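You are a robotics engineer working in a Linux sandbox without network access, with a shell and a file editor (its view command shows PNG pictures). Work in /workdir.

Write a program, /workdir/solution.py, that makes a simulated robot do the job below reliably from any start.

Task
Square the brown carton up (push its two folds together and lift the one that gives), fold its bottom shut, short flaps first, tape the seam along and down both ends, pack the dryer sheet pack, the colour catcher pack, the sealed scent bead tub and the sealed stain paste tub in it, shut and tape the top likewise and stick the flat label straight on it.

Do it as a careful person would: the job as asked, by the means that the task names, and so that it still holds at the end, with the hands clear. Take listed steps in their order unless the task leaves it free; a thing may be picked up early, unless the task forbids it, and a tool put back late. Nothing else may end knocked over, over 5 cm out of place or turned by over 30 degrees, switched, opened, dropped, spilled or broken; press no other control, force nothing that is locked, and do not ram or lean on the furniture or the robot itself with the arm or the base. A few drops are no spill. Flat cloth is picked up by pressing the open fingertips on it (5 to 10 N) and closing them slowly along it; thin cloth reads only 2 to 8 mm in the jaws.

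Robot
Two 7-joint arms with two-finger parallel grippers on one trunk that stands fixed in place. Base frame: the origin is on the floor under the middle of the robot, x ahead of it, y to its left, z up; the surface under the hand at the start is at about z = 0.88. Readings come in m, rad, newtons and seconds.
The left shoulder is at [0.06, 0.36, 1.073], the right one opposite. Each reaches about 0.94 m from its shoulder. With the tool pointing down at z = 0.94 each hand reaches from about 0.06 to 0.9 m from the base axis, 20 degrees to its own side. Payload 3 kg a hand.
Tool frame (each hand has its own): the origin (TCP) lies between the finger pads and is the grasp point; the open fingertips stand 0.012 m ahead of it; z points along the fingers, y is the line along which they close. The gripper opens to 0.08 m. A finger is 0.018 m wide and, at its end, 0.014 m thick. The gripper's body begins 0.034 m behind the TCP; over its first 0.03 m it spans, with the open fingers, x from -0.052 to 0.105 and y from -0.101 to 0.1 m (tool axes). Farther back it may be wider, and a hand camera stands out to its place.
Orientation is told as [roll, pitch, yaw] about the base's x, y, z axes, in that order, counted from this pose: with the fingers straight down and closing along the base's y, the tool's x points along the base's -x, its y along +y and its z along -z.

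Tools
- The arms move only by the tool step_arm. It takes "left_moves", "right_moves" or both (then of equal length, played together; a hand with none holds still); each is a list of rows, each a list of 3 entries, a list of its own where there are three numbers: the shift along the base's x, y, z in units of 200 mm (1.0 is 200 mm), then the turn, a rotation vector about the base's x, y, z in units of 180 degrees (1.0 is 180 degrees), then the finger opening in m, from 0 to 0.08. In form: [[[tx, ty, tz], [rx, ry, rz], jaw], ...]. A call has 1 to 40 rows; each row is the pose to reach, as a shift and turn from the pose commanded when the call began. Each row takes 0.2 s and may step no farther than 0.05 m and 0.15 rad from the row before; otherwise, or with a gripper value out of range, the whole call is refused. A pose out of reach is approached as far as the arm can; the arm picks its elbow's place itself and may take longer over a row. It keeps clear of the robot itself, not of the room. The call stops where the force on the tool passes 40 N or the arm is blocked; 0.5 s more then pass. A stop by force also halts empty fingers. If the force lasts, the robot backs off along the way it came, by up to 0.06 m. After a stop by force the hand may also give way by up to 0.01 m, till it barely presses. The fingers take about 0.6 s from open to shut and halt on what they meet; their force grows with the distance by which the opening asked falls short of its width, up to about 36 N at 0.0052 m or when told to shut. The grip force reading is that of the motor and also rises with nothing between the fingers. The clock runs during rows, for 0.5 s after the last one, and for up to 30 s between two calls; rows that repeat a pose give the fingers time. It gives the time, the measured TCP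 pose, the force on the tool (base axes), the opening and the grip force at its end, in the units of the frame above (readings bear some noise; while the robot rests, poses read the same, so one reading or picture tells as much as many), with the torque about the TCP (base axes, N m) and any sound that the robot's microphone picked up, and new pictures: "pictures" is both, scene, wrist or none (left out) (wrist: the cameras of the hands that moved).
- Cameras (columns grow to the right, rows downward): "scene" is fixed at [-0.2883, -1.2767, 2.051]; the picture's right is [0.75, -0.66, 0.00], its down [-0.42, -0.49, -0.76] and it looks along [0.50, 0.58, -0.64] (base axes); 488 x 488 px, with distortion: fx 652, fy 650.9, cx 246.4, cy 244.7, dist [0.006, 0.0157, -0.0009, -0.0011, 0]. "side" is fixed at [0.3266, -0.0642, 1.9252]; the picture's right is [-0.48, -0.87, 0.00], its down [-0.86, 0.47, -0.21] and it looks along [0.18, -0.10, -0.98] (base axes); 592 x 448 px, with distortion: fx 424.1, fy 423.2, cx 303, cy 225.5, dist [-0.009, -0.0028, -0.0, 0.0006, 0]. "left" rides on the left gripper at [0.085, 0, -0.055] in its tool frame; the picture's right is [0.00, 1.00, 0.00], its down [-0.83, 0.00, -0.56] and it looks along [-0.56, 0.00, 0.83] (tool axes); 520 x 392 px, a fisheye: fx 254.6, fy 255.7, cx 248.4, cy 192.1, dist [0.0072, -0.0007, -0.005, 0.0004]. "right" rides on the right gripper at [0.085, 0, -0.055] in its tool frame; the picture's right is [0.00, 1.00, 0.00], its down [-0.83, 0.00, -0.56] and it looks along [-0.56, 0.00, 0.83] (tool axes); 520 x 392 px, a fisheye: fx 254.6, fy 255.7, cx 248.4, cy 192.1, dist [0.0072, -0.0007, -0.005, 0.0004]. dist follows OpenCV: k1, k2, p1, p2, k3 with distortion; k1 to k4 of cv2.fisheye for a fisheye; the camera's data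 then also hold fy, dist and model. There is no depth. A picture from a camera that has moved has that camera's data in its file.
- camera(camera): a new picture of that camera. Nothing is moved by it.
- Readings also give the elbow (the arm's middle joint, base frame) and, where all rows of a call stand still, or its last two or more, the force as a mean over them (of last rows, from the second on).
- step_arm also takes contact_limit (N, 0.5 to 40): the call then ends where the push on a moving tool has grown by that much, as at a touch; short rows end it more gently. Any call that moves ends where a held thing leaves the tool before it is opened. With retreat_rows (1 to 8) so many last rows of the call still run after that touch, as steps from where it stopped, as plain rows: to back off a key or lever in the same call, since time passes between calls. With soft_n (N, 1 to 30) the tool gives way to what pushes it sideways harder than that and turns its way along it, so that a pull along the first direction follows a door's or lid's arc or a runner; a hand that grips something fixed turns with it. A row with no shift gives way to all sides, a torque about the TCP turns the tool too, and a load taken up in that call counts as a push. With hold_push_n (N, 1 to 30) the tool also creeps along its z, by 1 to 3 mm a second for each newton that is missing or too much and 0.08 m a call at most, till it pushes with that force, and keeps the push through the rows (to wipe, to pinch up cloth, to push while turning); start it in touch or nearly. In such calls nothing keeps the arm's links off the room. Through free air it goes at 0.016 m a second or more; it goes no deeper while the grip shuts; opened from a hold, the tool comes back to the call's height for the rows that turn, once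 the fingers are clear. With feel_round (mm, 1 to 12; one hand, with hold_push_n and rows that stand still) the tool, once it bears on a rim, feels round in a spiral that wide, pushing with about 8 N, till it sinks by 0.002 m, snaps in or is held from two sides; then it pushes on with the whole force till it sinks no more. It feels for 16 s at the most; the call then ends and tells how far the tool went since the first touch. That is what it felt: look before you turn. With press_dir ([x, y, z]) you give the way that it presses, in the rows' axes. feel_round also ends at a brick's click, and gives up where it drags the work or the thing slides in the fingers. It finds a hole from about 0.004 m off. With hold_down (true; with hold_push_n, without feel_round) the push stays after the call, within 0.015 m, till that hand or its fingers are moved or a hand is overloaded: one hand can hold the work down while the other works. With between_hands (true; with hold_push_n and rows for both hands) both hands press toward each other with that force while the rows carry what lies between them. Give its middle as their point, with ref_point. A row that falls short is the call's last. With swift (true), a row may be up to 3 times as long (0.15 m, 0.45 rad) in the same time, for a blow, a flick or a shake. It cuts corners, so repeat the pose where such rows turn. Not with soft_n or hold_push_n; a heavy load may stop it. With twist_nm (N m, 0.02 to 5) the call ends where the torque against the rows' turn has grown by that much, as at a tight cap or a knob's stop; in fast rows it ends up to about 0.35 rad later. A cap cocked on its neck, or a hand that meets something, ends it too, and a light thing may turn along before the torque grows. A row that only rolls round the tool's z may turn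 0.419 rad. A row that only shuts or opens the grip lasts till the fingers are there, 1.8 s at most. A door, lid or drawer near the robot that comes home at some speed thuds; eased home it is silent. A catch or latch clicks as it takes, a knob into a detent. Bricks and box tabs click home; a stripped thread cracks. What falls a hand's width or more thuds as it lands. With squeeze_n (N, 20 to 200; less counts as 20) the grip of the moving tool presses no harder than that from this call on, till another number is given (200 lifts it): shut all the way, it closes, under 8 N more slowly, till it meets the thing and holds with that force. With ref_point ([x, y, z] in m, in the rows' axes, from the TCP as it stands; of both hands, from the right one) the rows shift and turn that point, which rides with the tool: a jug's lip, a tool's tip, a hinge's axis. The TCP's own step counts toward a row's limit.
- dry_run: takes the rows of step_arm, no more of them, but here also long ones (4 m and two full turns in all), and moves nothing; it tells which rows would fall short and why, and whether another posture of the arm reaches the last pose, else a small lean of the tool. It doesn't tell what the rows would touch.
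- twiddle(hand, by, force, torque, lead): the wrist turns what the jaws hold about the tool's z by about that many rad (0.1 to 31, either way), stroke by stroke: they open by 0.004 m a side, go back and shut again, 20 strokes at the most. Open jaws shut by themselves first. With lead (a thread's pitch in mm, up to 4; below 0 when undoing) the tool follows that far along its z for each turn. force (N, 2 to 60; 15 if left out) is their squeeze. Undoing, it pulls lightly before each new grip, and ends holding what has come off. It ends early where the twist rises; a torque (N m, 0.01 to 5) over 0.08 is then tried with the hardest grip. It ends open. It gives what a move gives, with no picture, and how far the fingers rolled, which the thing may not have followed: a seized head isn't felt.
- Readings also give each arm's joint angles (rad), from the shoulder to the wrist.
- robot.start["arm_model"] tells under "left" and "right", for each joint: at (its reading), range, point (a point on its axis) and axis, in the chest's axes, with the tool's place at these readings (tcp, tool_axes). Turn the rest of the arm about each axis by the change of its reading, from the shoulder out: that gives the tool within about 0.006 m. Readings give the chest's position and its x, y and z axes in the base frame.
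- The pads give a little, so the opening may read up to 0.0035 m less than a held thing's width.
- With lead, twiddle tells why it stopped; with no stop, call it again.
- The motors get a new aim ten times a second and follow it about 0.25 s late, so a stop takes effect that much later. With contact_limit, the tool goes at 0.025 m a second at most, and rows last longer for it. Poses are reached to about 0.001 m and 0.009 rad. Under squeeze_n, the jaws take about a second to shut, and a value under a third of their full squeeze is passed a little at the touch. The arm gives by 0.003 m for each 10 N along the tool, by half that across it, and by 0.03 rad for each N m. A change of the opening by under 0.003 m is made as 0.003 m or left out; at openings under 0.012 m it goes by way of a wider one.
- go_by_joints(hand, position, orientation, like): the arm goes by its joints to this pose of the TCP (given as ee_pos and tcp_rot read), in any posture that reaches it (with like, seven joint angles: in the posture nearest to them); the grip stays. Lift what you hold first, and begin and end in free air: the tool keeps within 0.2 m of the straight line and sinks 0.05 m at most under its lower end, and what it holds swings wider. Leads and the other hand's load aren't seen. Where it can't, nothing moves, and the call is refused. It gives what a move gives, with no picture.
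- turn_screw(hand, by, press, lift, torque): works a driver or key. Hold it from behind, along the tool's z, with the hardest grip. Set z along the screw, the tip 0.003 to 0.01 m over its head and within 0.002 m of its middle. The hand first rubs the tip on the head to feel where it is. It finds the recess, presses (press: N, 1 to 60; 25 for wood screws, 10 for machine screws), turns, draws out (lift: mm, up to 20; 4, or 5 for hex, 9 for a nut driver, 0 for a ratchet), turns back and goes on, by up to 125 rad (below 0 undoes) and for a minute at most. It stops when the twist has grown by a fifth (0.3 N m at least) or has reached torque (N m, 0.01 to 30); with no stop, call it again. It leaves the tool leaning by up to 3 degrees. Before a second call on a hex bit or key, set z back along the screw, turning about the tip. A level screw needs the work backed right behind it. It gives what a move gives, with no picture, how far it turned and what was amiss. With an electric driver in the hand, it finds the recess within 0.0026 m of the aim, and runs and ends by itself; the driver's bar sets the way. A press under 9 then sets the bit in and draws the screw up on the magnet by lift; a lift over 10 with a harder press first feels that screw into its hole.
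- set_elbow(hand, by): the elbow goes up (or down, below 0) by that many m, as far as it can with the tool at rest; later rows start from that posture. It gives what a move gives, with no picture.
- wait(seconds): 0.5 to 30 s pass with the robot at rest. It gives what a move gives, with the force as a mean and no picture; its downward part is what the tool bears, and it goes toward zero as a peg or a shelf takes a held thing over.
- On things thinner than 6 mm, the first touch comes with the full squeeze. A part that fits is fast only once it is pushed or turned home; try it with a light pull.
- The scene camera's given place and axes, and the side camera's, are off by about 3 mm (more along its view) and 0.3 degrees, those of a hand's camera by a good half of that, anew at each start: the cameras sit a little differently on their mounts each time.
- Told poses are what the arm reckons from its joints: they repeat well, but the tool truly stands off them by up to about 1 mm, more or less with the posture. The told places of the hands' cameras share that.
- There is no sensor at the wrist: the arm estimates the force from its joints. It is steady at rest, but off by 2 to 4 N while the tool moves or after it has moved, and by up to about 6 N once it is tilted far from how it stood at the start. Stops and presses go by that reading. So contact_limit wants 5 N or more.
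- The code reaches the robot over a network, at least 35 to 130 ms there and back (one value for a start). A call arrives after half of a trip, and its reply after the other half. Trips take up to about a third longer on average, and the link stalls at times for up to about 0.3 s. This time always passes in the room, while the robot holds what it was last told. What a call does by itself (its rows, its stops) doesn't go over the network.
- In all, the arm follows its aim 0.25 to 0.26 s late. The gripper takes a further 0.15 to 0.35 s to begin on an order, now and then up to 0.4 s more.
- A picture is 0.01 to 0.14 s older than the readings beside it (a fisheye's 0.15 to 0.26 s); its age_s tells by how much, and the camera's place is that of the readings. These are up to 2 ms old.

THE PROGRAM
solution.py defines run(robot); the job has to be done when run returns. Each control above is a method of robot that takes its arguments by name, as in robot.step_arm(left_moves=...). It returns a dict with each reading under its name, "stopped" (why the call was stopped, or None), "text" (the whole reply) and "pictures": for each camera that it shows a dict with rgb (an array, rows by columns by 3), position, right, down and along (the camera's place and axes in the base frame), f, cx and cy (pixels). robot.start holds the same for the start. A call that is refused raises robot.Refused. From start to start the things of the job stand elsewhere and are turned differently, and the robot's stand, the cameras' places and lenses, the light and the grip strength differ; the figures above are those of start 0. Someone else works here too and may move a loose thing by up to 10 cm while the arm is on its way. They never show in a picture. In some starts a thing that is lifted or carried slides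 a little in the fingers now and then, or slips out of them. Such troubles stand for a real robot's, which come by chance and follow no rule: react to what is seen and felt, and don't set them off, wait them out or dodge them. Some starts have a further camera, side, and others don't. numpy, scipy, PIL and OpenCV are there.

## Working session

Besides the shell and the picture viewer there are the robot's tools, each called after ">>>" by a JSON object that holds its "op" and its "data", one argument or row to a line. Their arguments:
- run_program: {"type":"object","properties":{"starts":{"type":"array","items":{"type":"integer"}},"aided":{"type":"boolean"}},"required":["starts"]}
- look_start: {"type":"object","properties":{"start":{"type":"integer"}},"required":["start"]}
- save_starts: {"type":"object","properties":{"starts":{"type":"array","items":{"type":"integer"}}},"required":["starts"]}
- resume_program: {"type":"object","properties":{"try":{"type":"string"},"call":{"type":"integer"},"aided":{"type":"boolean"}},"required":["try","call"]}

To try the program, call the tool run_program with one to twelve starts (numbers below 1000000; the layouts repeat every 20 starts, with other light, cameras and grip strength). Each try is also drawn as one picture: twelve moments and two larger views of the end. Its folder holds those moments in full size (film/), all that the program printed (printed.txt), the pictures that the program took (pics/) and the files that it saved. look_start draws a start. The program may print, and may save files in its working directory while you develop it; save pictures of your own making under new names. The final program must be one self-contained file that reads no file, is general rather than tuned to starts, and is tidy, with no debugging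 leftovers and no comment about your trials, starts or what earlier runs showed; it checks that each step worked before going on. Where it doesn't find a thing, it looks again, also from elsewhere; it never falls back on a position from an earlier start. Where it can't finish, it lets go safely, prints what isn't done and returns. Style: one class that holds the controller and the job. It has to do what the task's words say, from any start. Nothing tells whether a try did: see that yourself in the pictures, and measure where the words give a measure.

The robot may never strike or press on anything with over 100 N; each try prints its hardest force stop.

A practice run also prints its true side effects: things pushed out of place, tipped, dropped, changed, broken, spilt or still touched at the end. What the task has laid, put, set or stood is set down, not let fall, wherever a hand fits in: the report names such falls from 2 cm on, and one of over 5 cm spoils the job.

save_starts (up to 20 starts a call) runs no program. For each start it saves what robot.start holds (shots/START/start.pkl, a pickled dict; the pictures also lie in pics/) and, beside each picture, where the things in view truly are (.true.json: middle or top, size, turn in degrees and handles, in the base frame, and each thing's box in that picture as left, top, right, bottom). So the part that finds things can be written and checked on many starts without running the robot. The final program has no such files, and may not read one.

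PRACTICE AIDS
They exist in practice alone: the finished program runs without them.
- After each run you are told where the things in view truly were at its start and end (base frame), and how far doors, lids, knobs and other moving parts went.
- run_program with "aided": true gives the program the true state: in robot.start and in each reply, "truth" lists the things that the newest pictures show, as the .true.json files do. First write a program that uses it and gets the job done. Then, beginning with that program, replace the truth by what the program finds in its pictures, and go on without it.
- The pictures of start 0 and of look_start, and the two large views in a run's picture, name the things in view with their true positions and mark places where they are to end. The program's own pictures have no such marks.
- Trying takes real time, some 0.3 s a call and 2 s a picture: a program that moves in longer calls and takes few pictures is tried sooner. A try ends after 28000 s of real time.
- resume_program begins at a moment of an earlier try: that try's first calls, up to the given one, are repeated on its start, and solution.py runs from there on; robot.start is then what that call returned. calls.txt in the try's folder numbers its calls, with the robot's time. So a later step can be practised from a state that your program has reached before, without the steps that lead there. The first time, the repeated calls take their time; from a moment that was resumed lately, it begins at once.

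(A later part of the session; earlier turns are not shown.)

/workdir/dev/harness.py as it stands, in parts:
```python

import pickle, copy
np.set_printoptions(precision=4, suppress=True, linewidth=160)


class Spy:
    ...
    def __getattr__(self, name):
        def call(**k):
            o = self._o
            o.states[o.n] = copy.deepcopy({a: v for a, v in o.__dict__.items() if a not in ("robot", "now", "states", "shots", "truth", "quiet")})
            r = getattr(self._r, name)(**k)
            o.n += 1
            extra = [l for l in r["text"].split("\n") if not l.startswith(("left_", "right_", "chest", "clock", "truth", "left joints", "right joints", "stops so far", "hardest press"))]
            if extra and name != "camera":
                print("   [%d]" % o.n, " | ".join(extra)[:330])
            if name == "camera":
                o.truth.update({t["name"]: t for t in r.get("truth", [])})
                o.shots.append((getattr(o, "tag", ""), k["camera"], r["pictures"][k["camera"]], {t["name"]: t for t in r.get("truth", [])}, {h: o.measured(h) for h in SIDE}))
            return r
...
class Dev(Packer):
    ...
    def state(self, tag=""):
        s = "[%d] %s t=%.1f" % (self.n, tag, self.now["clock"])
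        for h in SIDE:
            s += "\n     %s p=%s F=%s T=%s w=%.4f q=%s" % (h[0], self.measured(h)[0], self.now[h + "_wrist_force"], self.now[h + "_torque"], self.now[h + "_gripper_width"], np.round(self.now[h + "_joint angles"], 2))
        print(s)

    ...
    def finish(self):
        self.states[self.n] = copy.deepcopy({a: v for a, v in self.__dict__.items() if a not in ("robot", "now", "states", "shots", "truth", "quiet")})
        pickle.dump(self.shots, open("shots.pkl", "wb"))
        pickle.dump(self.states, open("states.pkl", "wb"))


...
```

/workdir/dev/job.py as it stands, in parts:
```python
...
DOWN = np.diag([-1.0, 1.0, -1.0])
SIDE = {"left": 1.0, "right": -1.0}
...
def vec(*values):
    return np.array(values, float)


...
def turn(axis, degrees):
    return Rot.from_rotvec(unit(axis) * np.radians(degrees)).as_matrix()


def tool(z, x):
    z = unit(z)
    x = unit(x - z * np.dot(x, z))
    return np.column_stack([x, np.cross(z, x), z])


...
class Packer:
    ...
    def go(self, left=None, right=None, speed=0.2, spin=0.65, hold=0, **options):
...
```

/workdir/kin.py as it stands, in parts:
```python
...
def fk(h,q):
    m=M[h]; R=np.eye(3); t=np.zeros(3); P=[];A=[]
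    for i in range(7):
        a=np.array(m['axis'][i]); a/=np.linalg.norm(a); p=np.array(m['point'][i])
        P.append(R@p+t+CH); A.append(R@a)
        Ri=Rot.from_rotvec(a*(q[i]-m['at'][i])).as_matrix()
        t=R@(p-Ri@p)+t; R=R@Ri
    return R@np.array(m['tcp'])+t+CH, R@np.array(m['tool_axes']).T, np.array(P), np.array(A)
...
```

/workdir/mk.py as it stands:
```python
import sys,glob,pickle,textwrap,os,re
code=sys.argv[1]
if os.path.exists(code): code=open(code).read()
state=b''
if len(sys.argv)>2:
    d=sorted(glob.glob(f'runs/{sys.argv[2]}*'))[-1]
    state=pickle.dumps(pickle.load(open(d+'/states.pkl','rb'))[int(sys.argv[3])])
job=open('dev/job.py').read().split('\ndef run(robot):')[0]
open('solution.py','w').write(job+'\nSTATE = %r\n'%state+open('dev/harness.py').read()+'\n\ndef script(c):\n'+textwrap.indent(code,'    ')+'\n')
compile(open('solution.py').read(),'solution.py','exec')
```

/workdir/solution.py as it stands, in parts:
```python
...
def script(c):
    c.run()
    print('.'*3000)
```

>>> {"op": "run_program", "data": {
  "starts": [0,7],
  "aided": true
}}

```text
start 0: the program crashed; ended at 107 s after 47 calls; force stops 2, the hardest at 50 N; side effects: none; picture: runs/057_start0/film.png
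truly, at the start (base frame, m): brown carton middle [0.586, -0.267, 0.882], turned -86.0 degrees; dryer sheet pack middle [0.57, 0.075, 0.917], turned -90.0 degrees; brown carton inside top [0.547, -0.27, 0.976], turned -86.0 degrees; colour catcher pack middle [0.57, -0.035, 0.915], turned -90.0 degrees; sealed scent bead tub middle [0.49, 0.075, 0.916], turned -90.0 degrees; sealed stain paste tub middle [0.49, -0.035, 0.912], turned -90.0 degrees; flat label middle [0.69, 0.02, 0.967], turned -90.0 degrees; supplies work board middle [0.615, 0.02, 0.886], turned -90.0 degrees; brown carton back bottom flap middle [0.506, -0.458, 0.892], turned to 0.0 degrees (shut 90.0, open 0.0); brown carton left bottom flap middle [0.497, -0.261, 0.889], turned to 0.0 degrees (shut 90.0, open 0.0); brown carton front bottom flap middle [0.494, -0.274, 0.882], turned to 0.0 degrees (shut 90.0, open 0.0); brown carton right bottom flap middle [0.511, -0.47, 0.885], turned to -0.0 degrees (shut 90.0, open 0.0); label feeder middle [0.716, 0.02, 0.929], turned -90.0 degrees; brown carton back wall middle [0.599, -0.452, 0.892], turned to 178.0 degrees (shut 90.0, open 0.0); brown carton left wall middle [0.585, -0.255, 0.889], turned to 2.0 degrees (shut 90.0, open 0.0); brown carton right wall middle [0.6, -0.465, 0.885], turned to 2.0 degrees (shut 90.0, open 0.0)
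truly, at the end (base frame, m): dryer sheet pack middle [0.57, 0.075, 0.917], turned -90.0 degrees; brown carton inside top [0.509, -0.234, 0.976], turned -90.0 degrees; colour catcher pack middle [0.57, -0.035, 0.915], turned -90.0 degrees; sealed scent bead tub middle [0.49, 0.075, 0.916], turned -90.0 degrees; sealed stain paste tub middle [0.49, -0.035, 0.912], turned -90.0 degrees; flat label middle [0.69, 0.02, 0.967], turned -90.0 degrees; brown carton back bottom flap middle [0.457, -0.418, 0.9], turned to 0.1 degrees (shut 90.0, open 0.0); brown carton right bottom flap middle [0.461, -0.431, 0.889], turned to -0.0 degrees (shut 90.0, open 0.0); brown carton back wall middle [0.549, -0.418, 0.9], turned to 175.6 degrees (shut 90.0, open 0.0); supplies work board middle [0.615, 0.02, 0.886], turned -90.0 degrees; label feeder middle [0.716, 0.02, 0.929], turned -90.0 degrees; brown carton right wall middle [0.549, -0.431, 0.889], turned to 4.4 degrees (shut 90.0, open 0.0); brown carton left wall middle [0.549, -0.221, 0.893], turned to 4.4 degrees (shut 90.0, open 0.0); brown carton left bottom flap middle [0.46, -0.221, 0.893], turned to 0.0 degrees (shut 90.0, open 0.0); brown carton left top flap middle [0.638, -0.22, 0.893], turned to 0.0 degrees (shut 90.0, open 0.0); brown carton back top flap middle [0.642, -0.418, 0.9], turned to 0.0 degrees (shut 90.0, open 0.0)
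truly, parts that move: brown carton back bottom flap turns from 90 (shut) to 0 (open) degrees: 0 at the start, 0 to 0.1 on the way, 0.1 at the end; brown carton left bottom flap turns from 90 (shut) to 0 (open) degrees: 0 at the start, 0 to 0 on the way, 0 at the end; brown carton front bottom flap turns from 90 (shut) to 0 (open) degrees: 0 at the start, 0 to 0.7 on the way, 0.4 at the end; brown carton right bottom flap turns from 90 (shut) to 0 (open) degrees: -0 at the start, -0 to -0 on the way, -0 at the end; brown carton back wall turns from 90 (shut) to 0 (open) degrees: 178 at the start, 95.7 to 178 on the way, 175.6 at the end; brown carton left wall turns from 90 (shut) to 0 (open) degrees: 2 at the start, 2 to 84.3 on the way, 4.4 at the end; brown carton right wall turns from 90 (shut) to 0 (open) degrees: 2 at the start, 2 to 84.3 on the way, 4.4 at the end; brown carton front top flap turns from 90 (shut) to 0 (open) degrees: 0 at the start, 0 to 0.1 on the way, 0 at the end
2] [0 0 1]
[21] pinned [0.554, -0.348, 0.882] -90.0 0 a=84.3  F [-1.  2.  1.] [ 1. -5.  7.] err [0 1 1] [0 0 0]
   [22] left hand out of reach, approached as far as the arm can: row 10 (row 10: the arm is stretched; short by 0.019 m and 0.035 rad)
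   [23] left hand out of reach, approached as far as the arm can: row 2 (row 2: the arm is stretched; short by 0.005 m and 0.0 rad)
[24] on top None None None a=19.3  F [-1. -1.  0.] [ 1. -0.  1.] err [0 0 0] [-1  0 -6] gun [205.  43. -35.] 0.0499
   [27] left hand out of reach, approached as far as the arm can: row 1 (row 1: the arm is stretched; short by 0.025 m and 0.0 rad)
   [28] stopped in row 18 (right hand): the force on the tool passed its limit at 49 N (the readings are from after the stop) (hand on the other arm); the commanded pose is now the measured one
[30] overbent None None None a=19.3  F [-1.  0. -2.] [ 1. -1.  1.] err [11  1  1] [ 0 -4 -1]
   [31] stopped in row 4 (left hand): the force on the tool passed its limit at 50 N (the readings are from after the stop) (hand on the other arm); the commanded pose is now the measured one
== stand_up 33
[35] lying [0.549, -0.234, 0.882] -90.0 0 a=19.3  F [-1. -0. -1.] [ 0. -0.  0.] err [16  1 -2] [ 0 -1  0]
[37]  t=91.3
     l p=[ 0.5757 -0.0767  1.0005] F=[-2.6, -1.0, 0.1] T=[0.15, -0.04, 0.21] w=0.0000 q=[-0.63  1.24  1.33  2.04 -1.23  0.21 -3.32]
     r p=[ 0.5479 -0.3863  1.0038] F=[0.5, -0.4, 4.6] T=[-1.21, -0.07, 0.32] w=0.0698 q=[ 1.4  -1.44 -1.73  2.22  0.13  1.1  -0.24]
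[38] squeezed None None None a=0.0  F [-2. -1. -1.] [ 0. -3.  4.] err [16  1 -2] [-1 -2  0]
[41] turned [0.549, -0.234, 0.882] -90.0 0 a=4.4  F [-1. -1.  1.] [-0. -1.  4.] err [16  1 -1] [ 0 -2  0]
== fold_flaps 44
[46] open None None None a=4.4  F [-1. -1. -1.] [ 1. -1. -0.] err [17  1 -1] [-1 -2  0]
Traceback (most recent call last):
  File "solution.py", line 588, in run
    script(c)
    ~~~~~~^^^
  File "solution.py", line 594, in script
    c.run()
    ~~~~~^^
  File "solution.py", line 465, in run
    step()
    ~~~~^^
  File "solution.py", line 256, in fold_flaps
    self.find_carton("open")
    ~~~~~~~~~~~~~~~~^^^^^^^^
  File "solution.py", line 549, in true_carton
    b = self.truth["brown carton"]
        ~~~~~~~~~~^^^^^^^^^^^^^^^^
KeyError: 'brown carton'

start 7: the program crashed; ended at 650 s after 316 calls; force stops 9, the hardest at 60 N; side effects: welcome tape is still touched; welcome back is still touched; picture: runs/057_start7/film.png
truly, at the start (base frame, m): brown carton middle [0.463, -0.067, 0.882], turned -89.0 degrees; dryer sheet pack middle [0.47, 0.225, 0.917], turned -90.0 degrees; brown carton inside top [0.423, -0.067, 0.976], turned -89.0 degrees; colour catcher pack middle [0.47, 0.115, 0.915], turned -90.0 degrees; sealed scent bead tub middle [0.39, 0.225, 0.916], turned -90.0 degrees; sealed stain paste tub middle [0.39, 0.115, 0.912], turned -90.0 degrees; flat label middle [0.59, 0.17, 0.967], turned -90.0 degrees; brown carton left top flap middle [0.551, -0.053, 0.889], turned to 0.0 degrees (shut 90.0, open 0.0); brown carton back top flap middle [0.557, -0.251, 0.892], turned to 0.0 degrees (shut 90.0, open 0.0); brown carton front top flap middle [0.555, -0.066, 0.882], turned to 0.0 degrees (shut 90.0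, open 0.0); supplies work board middle [0.515, 0.17, 0.886], turned -90.0 degrees; brown carton left wall middle [0.462, -0.054, 0.889], turned to 2.0 degrees (shut 90.0, open 0.0); carton leaflet middle [0.756, -0.166, 1.013], turned -90.0 degrees; label feeder middle [0.616, 0.17, 0.929], turned -90.0 degrees; brown carton back wall middle [0.464, -0.251, 0.892], turned to 178.0 degrees (shut 90.0, open 0.0); brown carton right top flap middle [0.553, -0.263, 0.885], turned to -0.0 degrees (shut 90.0, open 0.0)
truly, at the end (base frame, m): brown carton middle [0.091, -0.157, 0.928], turned 91.0 degrees; dryer sheet pack middle [0.504, -0.064, 0.905], turned 107.0 degrees; brown carton inside top [0.051, -0.157, 0.834], turned 91.0 degrees; colour catcher pack middle [0.571, -0.12, 0.903], turned -76.0 degrees; sealed scent bead tub middle [0.53, -0.125, 0.904], turned -110.0 degrees; sealed stain paste tub middle [0.553, -0.182, 0.9], turned 87.0 degrees; flat label middle [0.59, 0.17, 0.967], turned -90.0 degrees; brown carton front top flap middle [0.183, -0.156, 0.923], turned to 6.1 degrees (shut 90.0, open 0.0); red tape gun middle [0.351, -0.478, 1.136], turned 52.0 degrees; brown carton right top flap middle [0.178, -0.035, 0.835], turned to 0.9 degrees (shut 90.0, open 0.0); brown carton left top flap middle [0.18, -0.248, 0.835], turned to 0.3 degrees (shut 90.0, open 0.0); brown carton front bottom flap middle [0.014, -0.157, 0.893], turned to 49.0 degrees (shut 90.0, open 0.0); brown carton left wall middle [0.092, -0.249, 0.835], turned to 81.2 degrees (shut 90.0, open 0.0); brown carton back top flap middle [0.183, -0.127, 0.745], turned to 4.5 degrees (shut 90.0, open 0.0); brown carton back wall middle [0.09, -0.128, 0.742], turned to 98.8 degrees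 (shut 90.0, open 0.0); brown carton left bottom flap middle [0.003, -0.255, 0.834], turned to -6.6 degrees (shut 90.0, open 0.0)
truly, parts that move: brown carton left top flap turns from 90 (shut) to 0 (open) degrees: 0 at the start, -1.4 to 1.4 on the way, 0.3 at the end; brown carton back top flap turns from 90 (shut) to 0 (open) degrees: 0 at the start, -2.6 to 4.5 on the way, 4.5 at the end; brown carton front top flap turns from 90 (shut) to 0 (open) degrees: 0 at the start, -1.5 to 16.7 on the way, 6.1 at the end; brown carton left wall turns from 90 (shut) to 0 (open) degrees: 2 at the start, 2 to 132.1 on the way, 81.2 at the end; brown carton back wall turns from 90 (shut) to 0 (open) degrees: 178 at the start, 47.9 to 178 on the way, 98.8 at the end; brown carton right top flap turns from 90 (shut) to 0 (open) degrees: -0 at the start, -0 to 4.1 on the way, 0.9 at the end; brown carton back bottom flap turns from 90 (shut) to 0 (open) degrees: 0 at the start, -12 to 79.8 on the way, 43.5 at the end; brown carton right bottom flap turns from 90 (shut) to 0 (open) degrees: -0 at the start, -30.9 to 2.1 on the way, -5.3 at the end
0.0801
    gun [0.498, -0.548, 0.921] 4.0 0
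    gun [0.498, -0.548, 0.921] 4.0 0
[310] held [0.091, -0.157, 0.928] 91.0 180 a=81.2 bt=4 fB=49 ft=6 rB=-5 F [0. 0. 1.] [-1. -1. -4.] err [-1  1 -1] [0 0 0] gun [46. 17.  0.] 0.0221
   [311] right hand out of reach, approached as far as the arm can: row 10 (row 10: joint 1, 2, 4 at its end (1 is at the shoulder); short by 0.005 m and 0.052 rad)
[314] by wall [0.091, -0.157, 0.928] 91.0 180 a=81.2 bB=44 bt=4 fB=49 ft=6 lB=-7 F [0. 0. 0.] [ 0. -0. -5.] err [-1  0 -1] [0 0 0] gun [46. 17. -1.] 0.0221
[314]  t=648.8
     l p=[ 0.184  -0.1227  0.9791] F=[0.1, 0.3, 0.2] T=[-0.01, 0.09, -0.15] w=0.0798 q=[ 1.48 -0.01 -0.38  2.72 -0.75 -0.37 -2.73]
     r p=[ 0.3325 -0.519   1.1556] F=[0.2, -0.5, -5.0] T=[-0.23, -0.04, -0.14] w=0.0221 q=[-2.85  1.72  2.43  3.01 -1.25  1.14 -0.83]
   [315] right hand out of reach, approached as far as the arm can: row 1 (row 1: joint 1, 2, 4 at its end (1 is at the shoulder); short by 0.006 m and 0.035 rad)
Traceback (most recent call last):
  File "solution.py", line 588, in run
    script(c)
    ~~~~~~^^^
  File "solution.py", line 594, in script
    c.run()
    ~~~~~^^
  File "solution.py", line 465, in run
    step()
    ~~~~^^
  File "solution.py", line 352, in tape_seam
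    self.tape_end("shut")
    ~~~~~~~~~~~~~^^^^^^^^
  File "solution.py", line 333, in tape_end
    self.go(right=[self.gun_pose(*p) for p in ((-0.114, -0.056, -35), (-0.114, -0.002, -35))], speed=0.03)
    ~~~~~~~^^^^^^^^^^^^^^^^^^^^^^^^^^^^^^^^^^^^^^^^^^^^^^^^^^^^^^^^^^^^^^^^^^^^^^^^^^^^^^^^^^^^^^^^^^^^^^^
  File "solution.py", line 100, in go
    return self.play({hand: path + path[-1:] * hold for hand, path in rows.items()}, **options)
           ~~~~~~~~~^^^^^^^^^^^^^^^^^^^^^^^^^^^^^^^^^^^^^^^^^^^^^^^^^^^^^^^^^^^^^^^^^^^^^^^^^^^
  File "solution.py", line 71, in play
    self.now = self.robot.step_arm(**moves, **options)
               ~~~~~~~~~~~~~~~~~~~^^^^^^^^^^^^^^^^^^^^
  File "solution.py", line 483, in call
    r = getattr(self._r, name)(**k)
Refused: row 1 steps farther than a row can; nothing moved
```

```bash
cd /workdir && head -20 runs/057_start0/printed.txt | cut -c1-220; echo; head -48 runs/057_start7/printed.txt | cut -c1-220; ls -la --time-style=full-iso runs/057*/printed.txt
```

```text
== drag_flat 0
[3] flat None None None a=2.0  F [-1.  0.  0.] [ 2. -0.  0.] err [0 0 0] [0 0 0] gun [ -46. -213. -288.] 0.08
[6] flat [0.586, -0.267, 0.882] -86.0 0 a=2.0  F [-1. -1. -1.] [ 2. -0. -0.] err [0 0 0] [0 0 0]
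   [8] stopped in row 1 (right hand): the force on the tool changed by as much as was asked; the commanded pose now lies on the row's line, as far along as the tool got
== square_up 11
[13] flat [0.553, -0.23, 0.882] -90.0 0 a=2.0  F [ 1.  1. -0.] [ 1. -0. -1.] err [0 1 0] [0 0 0]
[14] arc (2, -0.016, 0, -8, 0.0045, 0, 0.02) None None None a=0.0  F [ 1. -0.  0.] [ 1.  1. -0.] err [0 0 0] [0 0 0]
[14]  t=18.8
     l p=[ 0.5533 -0.109   0.9153] F=[0.6, -0.2, 0.1] T=[-0.04, 0.09, -0.06] w=0.0499 q=[ 0.11  0.86  0.9   1.52 -0.78  1.26 -0.38]
     r p=[ 0.5527 -0.5371  0.9135] F=[1.3, 1.0, -0.1] T=[-0.13, 0.26, 0.18] w=0.0499 q=[-0.09  0.17 -0.26  2.31  0.07  0.67  1.18]
[15] arc (14, 0.016, 0.006) None None None a=0.0  F [ 0. 21.  4.] [  1. -17.   1.] err [3 8 0] [-1 -6  1]
[16] cracked None None None a=14.5  F [ 0. 21.  4.] [  1. -17.   1.] err [3 8 0] [-1 -6  1] gun [129.  44.  18.] 0.0499
[17] arc (40, 0.005, 0.13, 8) None None None a=0.0  F [ 0.  3. -2.] [-1. -5.  2.] err [0 1 0] [-1 -2  1]
[18] arc (68, 0.003, 0.13, 24, 0.0045, 8) None None None a=0.0  F [-1.  0. -2.] [-1. -3.  1.] err [0 0 0] [0 0 0]
[19] arc (88, 0.0, 0.13, 24, 0.035, 8) None None None a=0.0  F [-2.  2.  2.] [ 1. -4.  2.] err [0 1 2] [0 0 1]
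[21] pinned [0.554, -0.348, 0.882] -90.0 0 a=84.3  F [-1.  2.  1.] [ 1. -5.  7.] err [0 1 1] [0 0 0]
   [22] left hand out of reach, approached as far as the arm can: row 10 (row 10: the arm is stretched; short by 0.019 m and 0.035 rad)
   [23] left hand out of reach, approached as far as the arm can: row 2 (row 2: the arm is stretched; short by 0.005 m and 0.0 rad)
[24] on top None None None a=19.3  F [-1. -1.  0.] [ 1. -0.  1.] err [0 0 0] [-1  0 -6] gun [205.  43. -35.] 0.0499
   [27] left hand out of reach, approached as far as the arm can: row 1 (row 1: the arm is stretched; short by 0.025 m and 0.0 rad)

== drag_flat 0
[3] flat None None None a=2.0  F [ 1. -0.  0.] [-0. -1.  0.] err [0 0 0] [0 0 0]
[6] flat [0.463, -0.067, 0.882] -89.0 0 a=2.0  F [0. 0. 0.] [-1. -2. -1.] err [0 0 0] [0 0 0]
   [8] stopped in row 1 (right hand): the force on the tool changed by as much as was asked; the commanded pose now lies on the row's line, as far along as the tool got
== square_up 11
[13] flat [0.452, -0.076, 0.882] -91.0 0 a=2.0  F [ 0. -1.  0.] [-1. -3. -1.] err [-1  0  1] [-1  0  0]
[14] arc (2, -0.016, 0, -8, 0.0045, 0, 0.02) None None None a=0.0  F [-0. -1. -0.] [-3. -1.  1.] err [-1  0  0] [-1  0  1]
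[14]  t=18.4
     l p=[0.4497 0.0453 0.9154] F=[-0.2, -1.3, -0.5] T=[0.06, -0.01, -0.03] w=0.0499 q=[ 0.3   0.15  0.41  2.31 -0.24  0.79 -0.7 ]
     r p=[ 0.4494 -0.3831  0.9146] F=[-3.4, -1.0, 1.2] T=[-0.04, -0.27, -0.04] w=0.0499 q=[-0.26 -0.18  0.21  2.74  0.06  0.58  1.48]
[15] arc (14, 0.016, 0.006) None None None a=0.0  F [ 1. 22.  5.] [ -2. -23.   3.] err [1 8 0] [ 0 -5  2]
[16] cracked None None None a=15.0  F [ 1. 22.  5.] [ -2. -23.   3.] err [1 8 0] [ 0 -5  2]
[17] arc (40, 0.005, 0.13, 8) None None None a=0.0  F [ 0.  2. -2.] [-1. -6.  0.] err [0 0 0] [ 0 -1  0]
[18] arc (68, 0.003, 0.13, 24, 0.0045, 8) None None None a=0.0  F [ 0.  1. -1.] [-1. -3. -2.] err [0 0 0] [0 0 0]
[19] arc (88, 0.0, 0.13, 24, 0.035, 8) None None None a=0.0  F [2. 2. 2.] [-3. -6.  3.] err [0 1 1] [ 0 -1  1]
[21] pinned None None None a=83.2  F [1. 4. 2.] [-3. -7. 10.] err [0 1 1] [0 0 0]
[24] on top None None None a=83.0  F [ 2. -1.  9.] [-1. -4.  9.] err [0 0 5] [0 0 0]
[30] overbent [0.452, -0.215, 0.882] -90.0 0 a=132.1  F [1. 0. 1.] [-3. -1.  0.] err [0 0 1] [0 0 1]
== stand_up 33
[35] lying [0.453, -0.219, 0.882] -89.0 0 a=86.5  F [ 1. -0. -0.] [ 0. -1. -2.] err [0 0 1] [0 1 0]
[37]  t=96.4
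     l p=[ 0.4632 -0.063   1.0023] F=[1.0, 0.1, 0.2] T=[-0.36, -0.04, -0.35] w=0.0000 q=[-0.95 -0.76  1.57  2.41  2.15  1.16  1.13]
     r p=[ 0.453  -0.3688  1.0039] F=[0.4, -1.3, -0.5] T=[-0.35, 0.11, -0.3] w=0.0699 q=[ 0.44  0.36 -1.02  2.38  1.22  2.08 -1.19]
[38] squeezed None None None a=0.0  F [ 0. 10.  0.] [ -2. -15.   2.] err [1 5 0] [ 0 -4  0]
[41] turned [0.35, -0.167, 1.031] -87.0 90 a=85.9  F [-1.  8.  1.] [  1. -12.   2.] err [0 4 1] [ 0 -3  0]
== fold_flaps 44
[46] open [0.349, -0.168, 1.019] -87.0 90 a=86.0  F [1. 0. 0.] [-0. -5.  1.] err [0 0 0] [0 1 0]
   [47] right hand out of reach, approached as far as the arm can: row 25 (row 25: joint 2, 7 at its end (1 is at the shoulder); short by 0.002 m and 0.157 rad)
[47]  t=118.2
     l p=[0.3606 0.0133 1.2107] F=[1.2, -0.9, -1.0] T=[-0.4, -0.12, -0.54] w=0.0801 q=[-0.34 -0.89  0.74  2.75  2.16  1.58  1.81]
     r p=[ 0.3795 -0.3462  1.2126] F=[-2.0, -0.8, 0.3] T=[-0.43, 0.08, -0.67] w=0.0801 q=[ 0.94 -1.72 -1.21  2.71  0.09  1.04 -3.64]
   [48] right hand out of reach, approached as far as the arm can: row 3 (row 3: joint 2, 7 at its end (1 is at the shoulder); short by 0.008 m and 0.035 rad)
[49] short [0.349, -0.168, 1.019] -87.0 90 a=86.0  F [ 1. -1.  2.] [-0. -2.  3.] err [0 0 0] [0 0 0]
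   [50] right hand out of reach, approached as far as the arm can: row 2 (row 2: joint 2, 7 at its end (1 is at the shoulder); short by 0.036 m and 0.105 rad)
[52] pinch [0.349, -0.168, 1.019] -87.0 90 a=86.0 ft=1 F [ 0. -1.  1.] [-0. -2.  1.] err [0 0 0] [0 0 0]
   [53] right hand out of reach, approached as far as the arm can: row 5 (row 5: joint 2, 7 at its end (1 is at the shoulder); short by 0.01 m and 0.035 rad)
   [54] right hand out of reach, approached as far as the arm can: row 8 (row 8: joint 2, 7 at its end (1 is at the shoulder); short by 0.003 m and 0.035 rad)
   [55] right hand out of reach, approached as far as the arm can: row 1 (row 1: joint 2, 7 at its end (1 is at the shoulder); short by 0.008 m and 0.07 rad)
[56] far [0.349, -0.168, 1.019] -87.0 90 a=86.0 ft=1 F [ 1. -1. -0.] [-4. -1. -2.] err [0 0 0] [0 0 0]
[60] near [0.358, -0.206, 1.019] -83.0 90 a=86.5 lB=2 F [ 1. -1.  0.] [-3. -1.  0.] err [0 0 0] [0 0 0]
   [61] right hand out of reach, approached as far as the arm can: row 1 (row 1: joint 2, 7 at its end (1 is at the shoulder); short by 0.011 m and 0.122 rad)
   [62] right hand out of reach, approached as far as the arm can: row 1 (row 1: joint 2, 7 at its end (1 is at the shoulder); short by 0.006 m and 0.122 rad)
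== tape_seam 62
[64] ajar [0.358, -0.206, 1.019] -83.0 90 a=86.5 lB=2 F [-0. -0.  0.] [-3. -2.  1.] err [0 0 0] [0 0 0]
   [66] stopped in row 6 (right hand): the force on the tool passed its limit at 59 N (the readings are from after the stop); the commanded pose is now the measured one
[66] pressed None None None a=0.0  F [ 1. -1.  1.] [-2. -2.  3.] err [0 0 0] [0 0 0]
   [67] stopped in row 3 (right hand): the force on the tool passed its limit at 55 N (the readings are from after the stop); the commanded pose is now the measured one
[71] ajar [0.371, -0.202, 1.019] -82.0 90 a=86.5 bB=-2 lB=2 F [ 1. -1.  0.] [-2. -2.  1.] err [0 1 0] [-1  0  0]
-rw-r--r-- 1 agent agent  3942 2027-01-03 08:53:56.367513493 +0000 runs/057_start0/printed.txt
-rw-r--r-- 1 agent agent 20880 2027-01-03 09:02:53.033149584 +0000 runs/057_start7/printed.txt
```

```bash
cd /workdir && cat kin.py && python3 - <<'E'
h=open('dev/harness.py').read()
h=h.replace('''            o.n += 1
''','''            o.n += 1
            LOG.append((name, k, dict(o.aim), {h: r.get(h + "_joint angles") for h in SIDE}, r.get("clock"), r["text"][-300:] if r["stopped"] or "reach" in r["text"] else ""))
''')
h=h.replace("import pickle, copy\n","import pickle, copy\nLOG = []\n")
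h=h.replace('''        pickle.dump(self.states,''','''        pickle.dump((self.robot.start.get("arm_model"), {h: self.robot.start[h + "_joint angles"] for h in SIDE}, LOG), open("log.pkl", "wb"))
        pickle.dump(self.states,''')
h=h.replace('''            if name == "camera":
                o.truth''','''            if ("out of reach" in r["text"] or r["stopped"] and "contact_limit" not in k) and o.__dict__.get("strict", True):
                o.now = r
                o.state("ABORT")
                raise SystemExit
            if name == "camera":
                o.truth''')
h=h.replace('''        script(c)
    finally:''','''        script(c)
    except SystemExit:
        pass
    finally:''')
open('dev/harness.py','w').write(h)
E
cat > /tmp/s.py <<'E'
c.strict=False
orig=Packer.play
def one(rows,**o):
    n=len(next(iter(rows.values())))
    for i in range(n): orig(c,{h:p[i:i+1] for h,p in rows.items()},**o)
Dev.play=lambda s,rows,**o: one(rows,**o)
c.go(left=(None,),right=(None,),hold=2)
c.go(left=(vec(.45,.25,1.2),DOWN),right=(vec(.45,-.35,1.2),DOWN),hold=2)
c.go(left=(None,turn(Z,80)@DOWN),right=(None,turn(Z,80)@DOWN),hold=2)
c.go(left=(None,turn(X,20)@tool(-Y,Z)),right=(None,turn(Z,-80)@DOWN),hold=2)
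c.go(left=(vec(.38,.1,1.15),turn(Y,35)@tool(-Y,Z)),right=(vec(.38,-.3,1.15),turn(Y,35)@tool(Y,Z)),hold=3)
c.go(left=(vec(.45,.25,1.2),DOWN),right=(vec(.45,-.35,1.2),DOWN),hold=3)
c.go(left=(vec(.6,.2,1.1),DOWN),right=(vec(.3,-.2,1.1),DOWN),hold=3)
Dev.play=orig
c.go(left=(vec(.45,.25,1.2),DOWN),right=(vec(.45,-.35,1.2),DOWN),hold=2)
c.go(left=(None,turn(Z,80)@DOWN),right=(None,turn(Z,80)@DOWN),hold=2)
c.go(left=(None,turn(X,20)@tool(-Y,Z)),right=(None,turn(Z,-80)@DOWN),hold=2)
c.go(left=(vec(.38,.1,1.15),turn(Y,35)@tool(-Y,Z)),right=(vec(.38,-.3,1.15),turn(Y,35)@tool(Y,Z)),hold=3)
c.go(left=(vec(.45,.25,1.2),DOWN),right=(vec(.45,-.35,1.2),DOWN),hold=3)
E
python3 mk.py /tmp/s.py
```

```text
import pickle,numpy as np
from scipy.spatial.transform import Rotation as Rot
M=pickle.load(open('/workdir/shots/11/start.pkl','rb'))['arm_model']
CH=np.array([0,0,1.0731])
def fk(h,q):
    m=M[h]; R=np.eye(3); t=np.zeros(3); P=[];A=[]
    for i in range(7):
        a=np.array(m['axis'][i]); a/=np.linalg.norm(a); p=np.array(m['point'][i])
        P.append(R@p+t+CH); A.append(R@a)
        Ri=Rot.from_rotvec(a*(q[i]-m['at'][i])).as_matrix()
        t=R@(p-Ri@p)+t; R=R@Ri
    return R@np.array(m['tcp'])+t+CH, R@np.array(m['tool_axes']).T, np.array(P), np.array(A)
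def ik(h,p,R,q,iters=150,center=0.05):
    lo,hi=np.array(M[h]['range']).T; q=np.array(q,float)
    for k in range(iters):
        p0,R0,P,A=fk(h,q)
        e=np.r_[p-p0,0.3*Rot.from_matrix(R@R0.T).as_rotvec()]
        J=np.vstack([np.cross(A,p0-P).T,0.3*A.T])
        Jp=J.T@np.linalg.inv(J@J.T+1e-4*np.eye(6))
        z=(2*q-lo-hi)/(hi-lo)
        dq=Jp@e+(np.eye(7)-Jp@J)@(-center*z**5*6)*(k<iters-15)
        dq*=min(1,0.2/(np.abs(dq).max()+1e-9))
        q=np.clip(q+dq,lo,hi)
    p0,R0,P,A=fk(h,q)
    return q,np.linalg.norm(p-p0)+0.3*np.linalg.norm(Rot.from_matrix(R@R0.T).as_rotvec()),np.minimum(q-lo,hi-q).min(),P
```

>>> {"op": "run_program", "data": {
  "starts": [7],
  "aided": true
}}

```text
start 7: the program ran to its end; ended at 112 s after 102 calls; force stops 0; side effects: none; picture: runs/058_start7/film.png
truly, at the start (base frame, m): brown carton middle [0.463, -0.067, 0.882], turned -89.0 degrees; dryer sheet pack middle [0.47, 0.225, 0.917], turned -90.0 degrees; brown carton inside top [0.423, -0.067, 0.976], turned -89.0 degrees; colour catcher pack middle [0.47, 0.115, 0.915], turned -90.0 degrees; sealed scent bead tub middle [0.39, 0.225, 0.916], turned -90.0 degrees; sealed stain paste tub middle [0.39, 0.115, 0.912], turned -90.0 degrees; flat label middle [0.59, 0.17, 0.967], turned -90.0 degrees; brown carton left top flap middle [0.551, -0.053, 0.889], turned to 0.0 degrees (shut 90.0, open 0.0); brown carton back top flap middle [0.557, -0.251, 0.892], turned to 0.0 degrees (shut 90.0, open 0.0); brown carton front top flap middle [0.555, -0.066, 0.882], turned to 0.0 degrees (shut 90.0, open 0.0); supplies work board middle [0.515, 0.17, 0.886], turned -90.0 degrees; brown carton left wall middle [0.462, -0.054, 0.889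], turned to 2.0 degrees (shut 90.0, open 0.0); carton leaflet middle [0.756, -0.166, 1.013], turned -90.0 degrees; label feeder middle [0.616, 0.17, 0.929], turned -90.0 degrees; brown carton back wall middle [0.464, -0.251, 0.892], turned to 178.0 degrees (shut 90.0, open 0.0); brown carton right top flap middle [0.553, -0.263, 0.885], turned to -0.0 degrees (shut 90.0, open 0.0)
truly, at the end (base frame, m): brown carton middle [0.463, -0.067, 0.882], turned -89.0 degrees; dryer sheet pack middle [0.47, 0.225, 0.917], turned -90.0 degrees; brown carton inside top [0.423, -0.067, 0.976], turned -89.0 degrees; colour catcher pack middle [0.47, 0.115, 0.915], turned -90.0 degrees; sealed scent bead tub middle [0.39, 0.225, 0.916], turned -90.0 degrees; sealed stain paste tub middle [0.39, 0.115, 0.912], turned -90.0 degrees; flat label middle [0.59, 0.17, 0.967], turned -90.0 degrees; brown carton back wall middle [0.464, -0.251, 0.892], turned to 178.0 degrees (shut 90.0, open 0.0); brown carton right wall middle [0.464, -0.264, 0.885], turned to 2.0 degrees (shut 90.0, open 0.0); label feeder middle [0.616, 0.17, 0.929], turned -90.0 degrees; supplies work board middle [0.515, 0.17, 0.886], turned -90.0 degrees; brown carton back bottom flap middle [0.372, -0.252, 0.892], turned to 0.0 degrees (shut 90.0, open 0.0); brown carton right bottom flap middle [0.376, -0.265, 0.885], turned to -0.0 degrees (shut 90.0, open 0.0); brown carton back top flap middle [0.557, -0.251, 0.892], turned to 0.0 degrees (shut 90.0, open 0.0); brown carton right top flap middle [0.553, -0.263, 0.885], turned to -0.0 degrees (shut 90.0, open 0.0); red tape gun middle [0.491, -0.547, 0.921], turned 5.0 degrees
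truly, parts that move: brown carton left top flap turns from 90 (shut) to 0 (open) degrees: 0 at the start, 0 to 0 on the way, 0 at the end; brown carton back top flap turns from 90 (shut) to 0 (open) degrees: 0 at the start, 0 to 0 on the way, 0 at the end; brown carton front top flap turns from 90 (shut) to 0 (open) degrees: 0 at the start, 0 to 0 on the way, 0 at the end; brown carton left wall turns from 90 (shut) to 0 (open) degrees: 2 at the start, 2 to 2 on the way, 2 at the end; brown carton back wall turns from 90 (shut) to 0 (open) degrees: 178 at the start, 178 to 178 on the way, 178 at the end; brown carton right top flap turns from 90 (shut) to 0 (open) degrees: -0 at the start, -0 to -0 on the way, -0 at the end; brown carton right wall turns from 90 (shut) to 0 (open) degrees: 2 at the start, 2 to 2 on the way, 2 at the end; brown carton back bottom flap turns from 90 (shut) to 0 (open) degrees: 0 at the start, 0 to 0 on the way, 0 at the end
```

```bash
cd /workdir && python3 - <<'E'
import pickle,glob,numpy as np
np.set_printoptions(precision=3,suppress=True,linewidth=170)
m,q0,L=pickle.load(open(glob.glob('runs/058*')[0]+'/log.pkl','rb'))
print(len(L),q0)
for i,l in enumerate(L[:24]): print(i,np.array(l[3]['left']),np.array(l[3]['right']),l[4])
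E
```

```text
102 {'left': [0.099, -0.44, 0.145, 2.325, 0.065, 1.255, 0.211], 'right': [0.314, -0.119, 0.103, 2.028, 0.014, 1.232, 0.414]}
0 [ 0.099 -0.44   0.145  2.325  0.065  1.255  0.211] [ 0.314 -0.119  0.103  2.028  0.014  1.232  0.414] 0.8
1 [ 0.099 -0.44   0.145  2.325  0.065  1.255  0.211] [ 0.314 -0.119  0.103  2.028  0.014  1.232  0.414] 1.6
2 [ 0.099 -0.44   0.145  2.325  0.065  1.255  0.211] [ 0.314 -0.119  0.103  2.028  0.014  1.232  0.414] 2.5
3 [ 0.101 -0.45   0.145  2.311  0.065  1.278  0.211] [ 0.291 -0.204  0.073  2.094  0.017  1.248  0.358] 3.3
4 [ 0.101 -0.459  0.143  2.293  0.066  1.306  0.213] [ 0.269 -0.284  0.04   2.15   0.014  1.276  0.304] 4.2
5 [ 0.101 -0.471  0.141  2.279  0.066  1.328  0.211] [ 0.246 -0.353  0.007  2.189  0.002  1.306  0.253] 5.7
6 [ 0.101 -0.48   0.14   2.264  0.066  1.354  0.211] [ 0.222 -0.424 -0.031  2.227 -0.012  1.339  0.197] 6.7
7 [ 0.101 -0.483  0.14   2.244  0.065  1.377  0.213] [ 0.195 -0.483 -0.068  2.25  -0.033  1.375  0.141] 8.3
8 [ 0.101 -0.492  0.136  2.229  0.066  1.403  0.211] [ 0.169 -0.538 -0.11   2.264 -0.058  1.414  0.084] 9.9
9 [ 0.103 -0.492  0.138  2.229  0.066  1.403  0.211] [ 0.168 -0.538 -0.112  2.264 -0.058  1.414  0.082] 11.5
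10 [ 0.103 -0.492  0.138  2.229  0.066  1.403  0.211] [ 0.168 -0.538 -0.112  2.264 -0.058  1.414  0.082] 12.3
11 [ 0.079 -0.494  0.157  2.227  0.075  1.405  0.332] [ 0.192 -0.539 -0.131  2.264 -0.068  1.414 -0.035] 13.3
12 [ 0.052 -0.496  0.176  2.227  0.086  1.405  0.452] [ 0.216 -0.541 -0.15   2.264 -0.077  1.415 -0.15 ] 14.1
13 [ 0.03  -0.497  0.195  2.227  0.094  1.405  0.565] [ 0.241 -0.543 -0.169  2.264 -0.087  1.415 -0.267] 14.9
14 [ 0.005 -0.501  0.213  2.227  0.103  1.407  0.684] [ 0.267 -0.545 -0.188  2.262 -0.099  1.417 -0.386] 15.8
15 [-0.019 -0.506  0.232  2.231  0.113  1.407  0.803] [ 0.293 -0.546 -0.208  2.262 -0.108  1.419 -0.503] 16.6
16 [-0.044 -0.508  0.251  2.227  0.124  1.408  0.916] [ 0.318 -0.55  -0.227  2.262 -0.12   1.419 -0.618] 17.6
17 [-0.07  -0.511  0.271  2.227  0.134  1.41   1.035] [ 0.344 -0.553 -0.248  2.262 -0.131  1.421 -0.738] 18.4
18 [-0.094 -0.515  0.29   2.227  0.145  1.412  1.15 ] [ 0.368 -0.557 -0.265  2.262 -0.141  1.422 -0.852] 19.2
19 [-0.119 -0.518  0.309  2.227  0.154  1.412  1.272] [ 0.394 -0.559 -0.284  2.26  -0.154  1.424 -0.97 ] 20.1
20 [-0.143 -0.522  0.33   2.227  0.166  1.414  1.389] [ 0.421 -0.564 -0.305  2.26  -0.164  1.426 -1.086] 20.9
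21 [-0.169 -0.527  0.349  2.227  0.176  1.415  1.503] [ 0.469 -0.574 -0.342  2.26  -0.187  1.431 -1.189] 21.7
22 [-0.168 -0.527  0.347  2.227  0.176  1.415  1.501] [ 0.469 -0.574 -0.342  2.26  -0.187  1.431 -1.19 ] 22.6
23 [-0.168 -0.527  0.347  2.227  0.176  1.415  1.501] [ 0.469 -0.574 -0.342  2.26  -0.187  1.431 -1.19 ] 23.4
```

```bash
cd /workdir && cat > /tmp/id.py <<'E'
import pickle,glob,numpy as np,sys
sys.path.insert(0,'/workdir')
from kin import *
np.set_printoptions(precision=2,suppress=True,linewidth=190)
m,q0,L=pickle.load(open(glob.glob('runs/058*')[0]+'/log.pkl','rb'))
for h in ('right','left'):
    Q=np.array([q0[h]]+[l[3][h] for l in L])
    print(h,np.array(m[h]['range']).T)
    for i in range(3,len(L)):
        q=(Q[i]+Q[i+1])/2; d=Q[i+1]-Q[i]
        if np.abs(d).max()<0.01: continue
        p,R,P,A=fk(h,q); J=np.vstack([np.cross(A,p-P).T,A.T]); n=np.linalg.svd(J)[2][-1]; n*=np.sign(n[2])
        if i>=97: print(i,Q[i+1])
        elif abs(d@n)>0.012 or i%12==0: print(i,Q[i+1],'null %.3f'%(d@n),n,'elb',P[3])
E
python3 /tmp/id.py
```

```text
right [[-2.86 -1.73 -2.86  0.1  -2.86 -0.58 -3.65]
 [ 2.86  1.73  2.86  3.04  2.86  3.12  2.08]]
12 [ 0.22 -0.54 -0.15  2.26 -0.08  1.42 -0.15] null 0.002 [-0.72  0.05  0.56  0.01  0.29 -0.02 -0.29] elb [-0.03 -0.39  1.39]
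21 [ 0.47 -0.57 -0.34  2.26 -0.19  1.43 -1.19] null -0.031 [-0.71  0.13  0.53  0.01  0.31 -0.06 -0.3 ] elb [-0.02 -0.43  1.38]
24 [ 0.44 -0.57 -0.32  2.26 -0.17  1.43 -1.08] null 0.001 [-0.71  0.13  0.53  0.01  0.31 -0.07 -0.3 ] elb [-0.02 -0.43  1.38]
36 [ 0.11 -0.54 -0.06  2.27 -0.04  1.41  0.32] null 0.000 [-0.72  0.03  0.56  0.    0.29 -0.01 -0.28] elb [-0.03 -0.38  1.39]
48 [-0.13 -0.53  0.09  2.26  0.14  1.45  1.36] null 0.001 [-0.72 -0.04  0.56 -0.01  0.29  0.04 -0.28] elb [-0.03 -0.34  1.39]
59 [-0.13 -0.45 -0.3   2.58  1.02  1.77  1.45] null -0.038 [-0.71  0.1   0.62 -0.03  0.14  0.25 -0.14] elb [-0.01 -0.37  1.39]
60 [-0.13 -0.44 -0.33  2.63  1.09  1.8   1.45] null 0.001 [-0.71  0.11  0.63 -0.03  0.13  0.26 -0.12] elb [-0.01 -0.38  1.39]
72 [ 0.02 -0.25 -0.3   2.21  0.66  1.96  0.85] null 0.001 [-0.73  0.06  0.66 -0.02  0.08  0.11 -0.12] elb [ 0.06 -0.38  1.4 ]
84 [ 0.17 -0.53 -0.11  2.26 -0.06  1.42  0.08] null 0.001 [-0.72  0.04  0.57  0.    0.28 -0.01 -0.27] elb [-0.02 -0.38  1.39]
93 [ 0.36 -0.9   0.2   2.74  0.16  1.29  0.44] null -0.023 [-0.63 -0.08  0.51 -0.01  0.41  0.06 -0.41] elb [-0.12 -0.41  1.34]
97 [ 0.17 -0.54 -0.11  2.27 -0.06  1.41  0.08]
98 [ 0.45 -0.57 -0.33  2.26 -0.18  1.43 -1.2 ]
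99 [-0.13 -0.54  0.12  2.27  0.06  1.41  1.36]
100 [-0.16 -0.44 -0.33  2.69  1.17  1.83  1.45]
101 [ 0.18 -0.54 -0.12  2.26 -0.06  1.42  0.08]
left [[-2.86 -1.73 -2.86  0.1  -2.86 -0.58 -3.65]
 [ 2.86  1.73  2.86  3.04  2.86  3.12  2.08]]
12 [ 0.05 -0.5   0.18  2.23  0.09  1.41  0.45] null 0.002 [-0.72 -0.06  0.57 -0.01  0.28  0.03 -0.26] elb [-0.02  0.35  1.39]
24 [-0.16 -0.53  0.32  2.23  0.22  1.41  1.49] null -0.000 [-0.71 -0.12  0.55 -0.01  0.3   0.07 -0.28] elb [-0.03  0.32  1.39]
36 [-0.1  -0.51  0.04  2.34  0.74  1.45  1.27] null -0.001 [-0.73 -0.01  0.57 -0.04  0.24  0.21 -0.2 ] elb [-0.02  0.35  1.39]
48 [-0.05 -0.47 -0.12  2.48  1.15  1.55  1.15] null -0.001 [-0.72  0.05  0.6  -0.02  0.17  0.27 -0.1 ] elb [-0.01  0.37  1.39]
60 [ 0.12 -0.55  0.04  2.78  1.66  1.45  1.47] null -0.000 [-0.7  -0.01  0.61  0.    0.14  0.33  0.02] elb [-0.03  0.37  1.39]
72 [ 0.1  -0.3  -0.02  2.3   0.91  1.72  1.03] null -0.000 [-0.73  0.01  0.65 -0.02  0.12  0.16 -0.1 ] elb [0.04 0.36 1.4 ]
84 [ 0.16 -0.49  0.09  2.23  0.04  1.4   0.24] null -0.001 [-0.73 -0.03  0.58 -0.    0.26  0.02 -0.25] elb [-0.01  0.36  1.39]
97 [ 0.16 -0.49  0.09  2.23  0.04  1.4   0.23]
98 [-0.12 -0.52  0.31  2.23  0.15  1.41  1.52]
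99 [-0.01 -0.46 -0.18  2.46  1.11  1.54  1.12]
100 [ 0.2  -0.54  0.01  2.8   1.7   1.41  1.49]
101 [ 0.21 -0.49  0.05  2.23  0.02  1.4   0.25]
```

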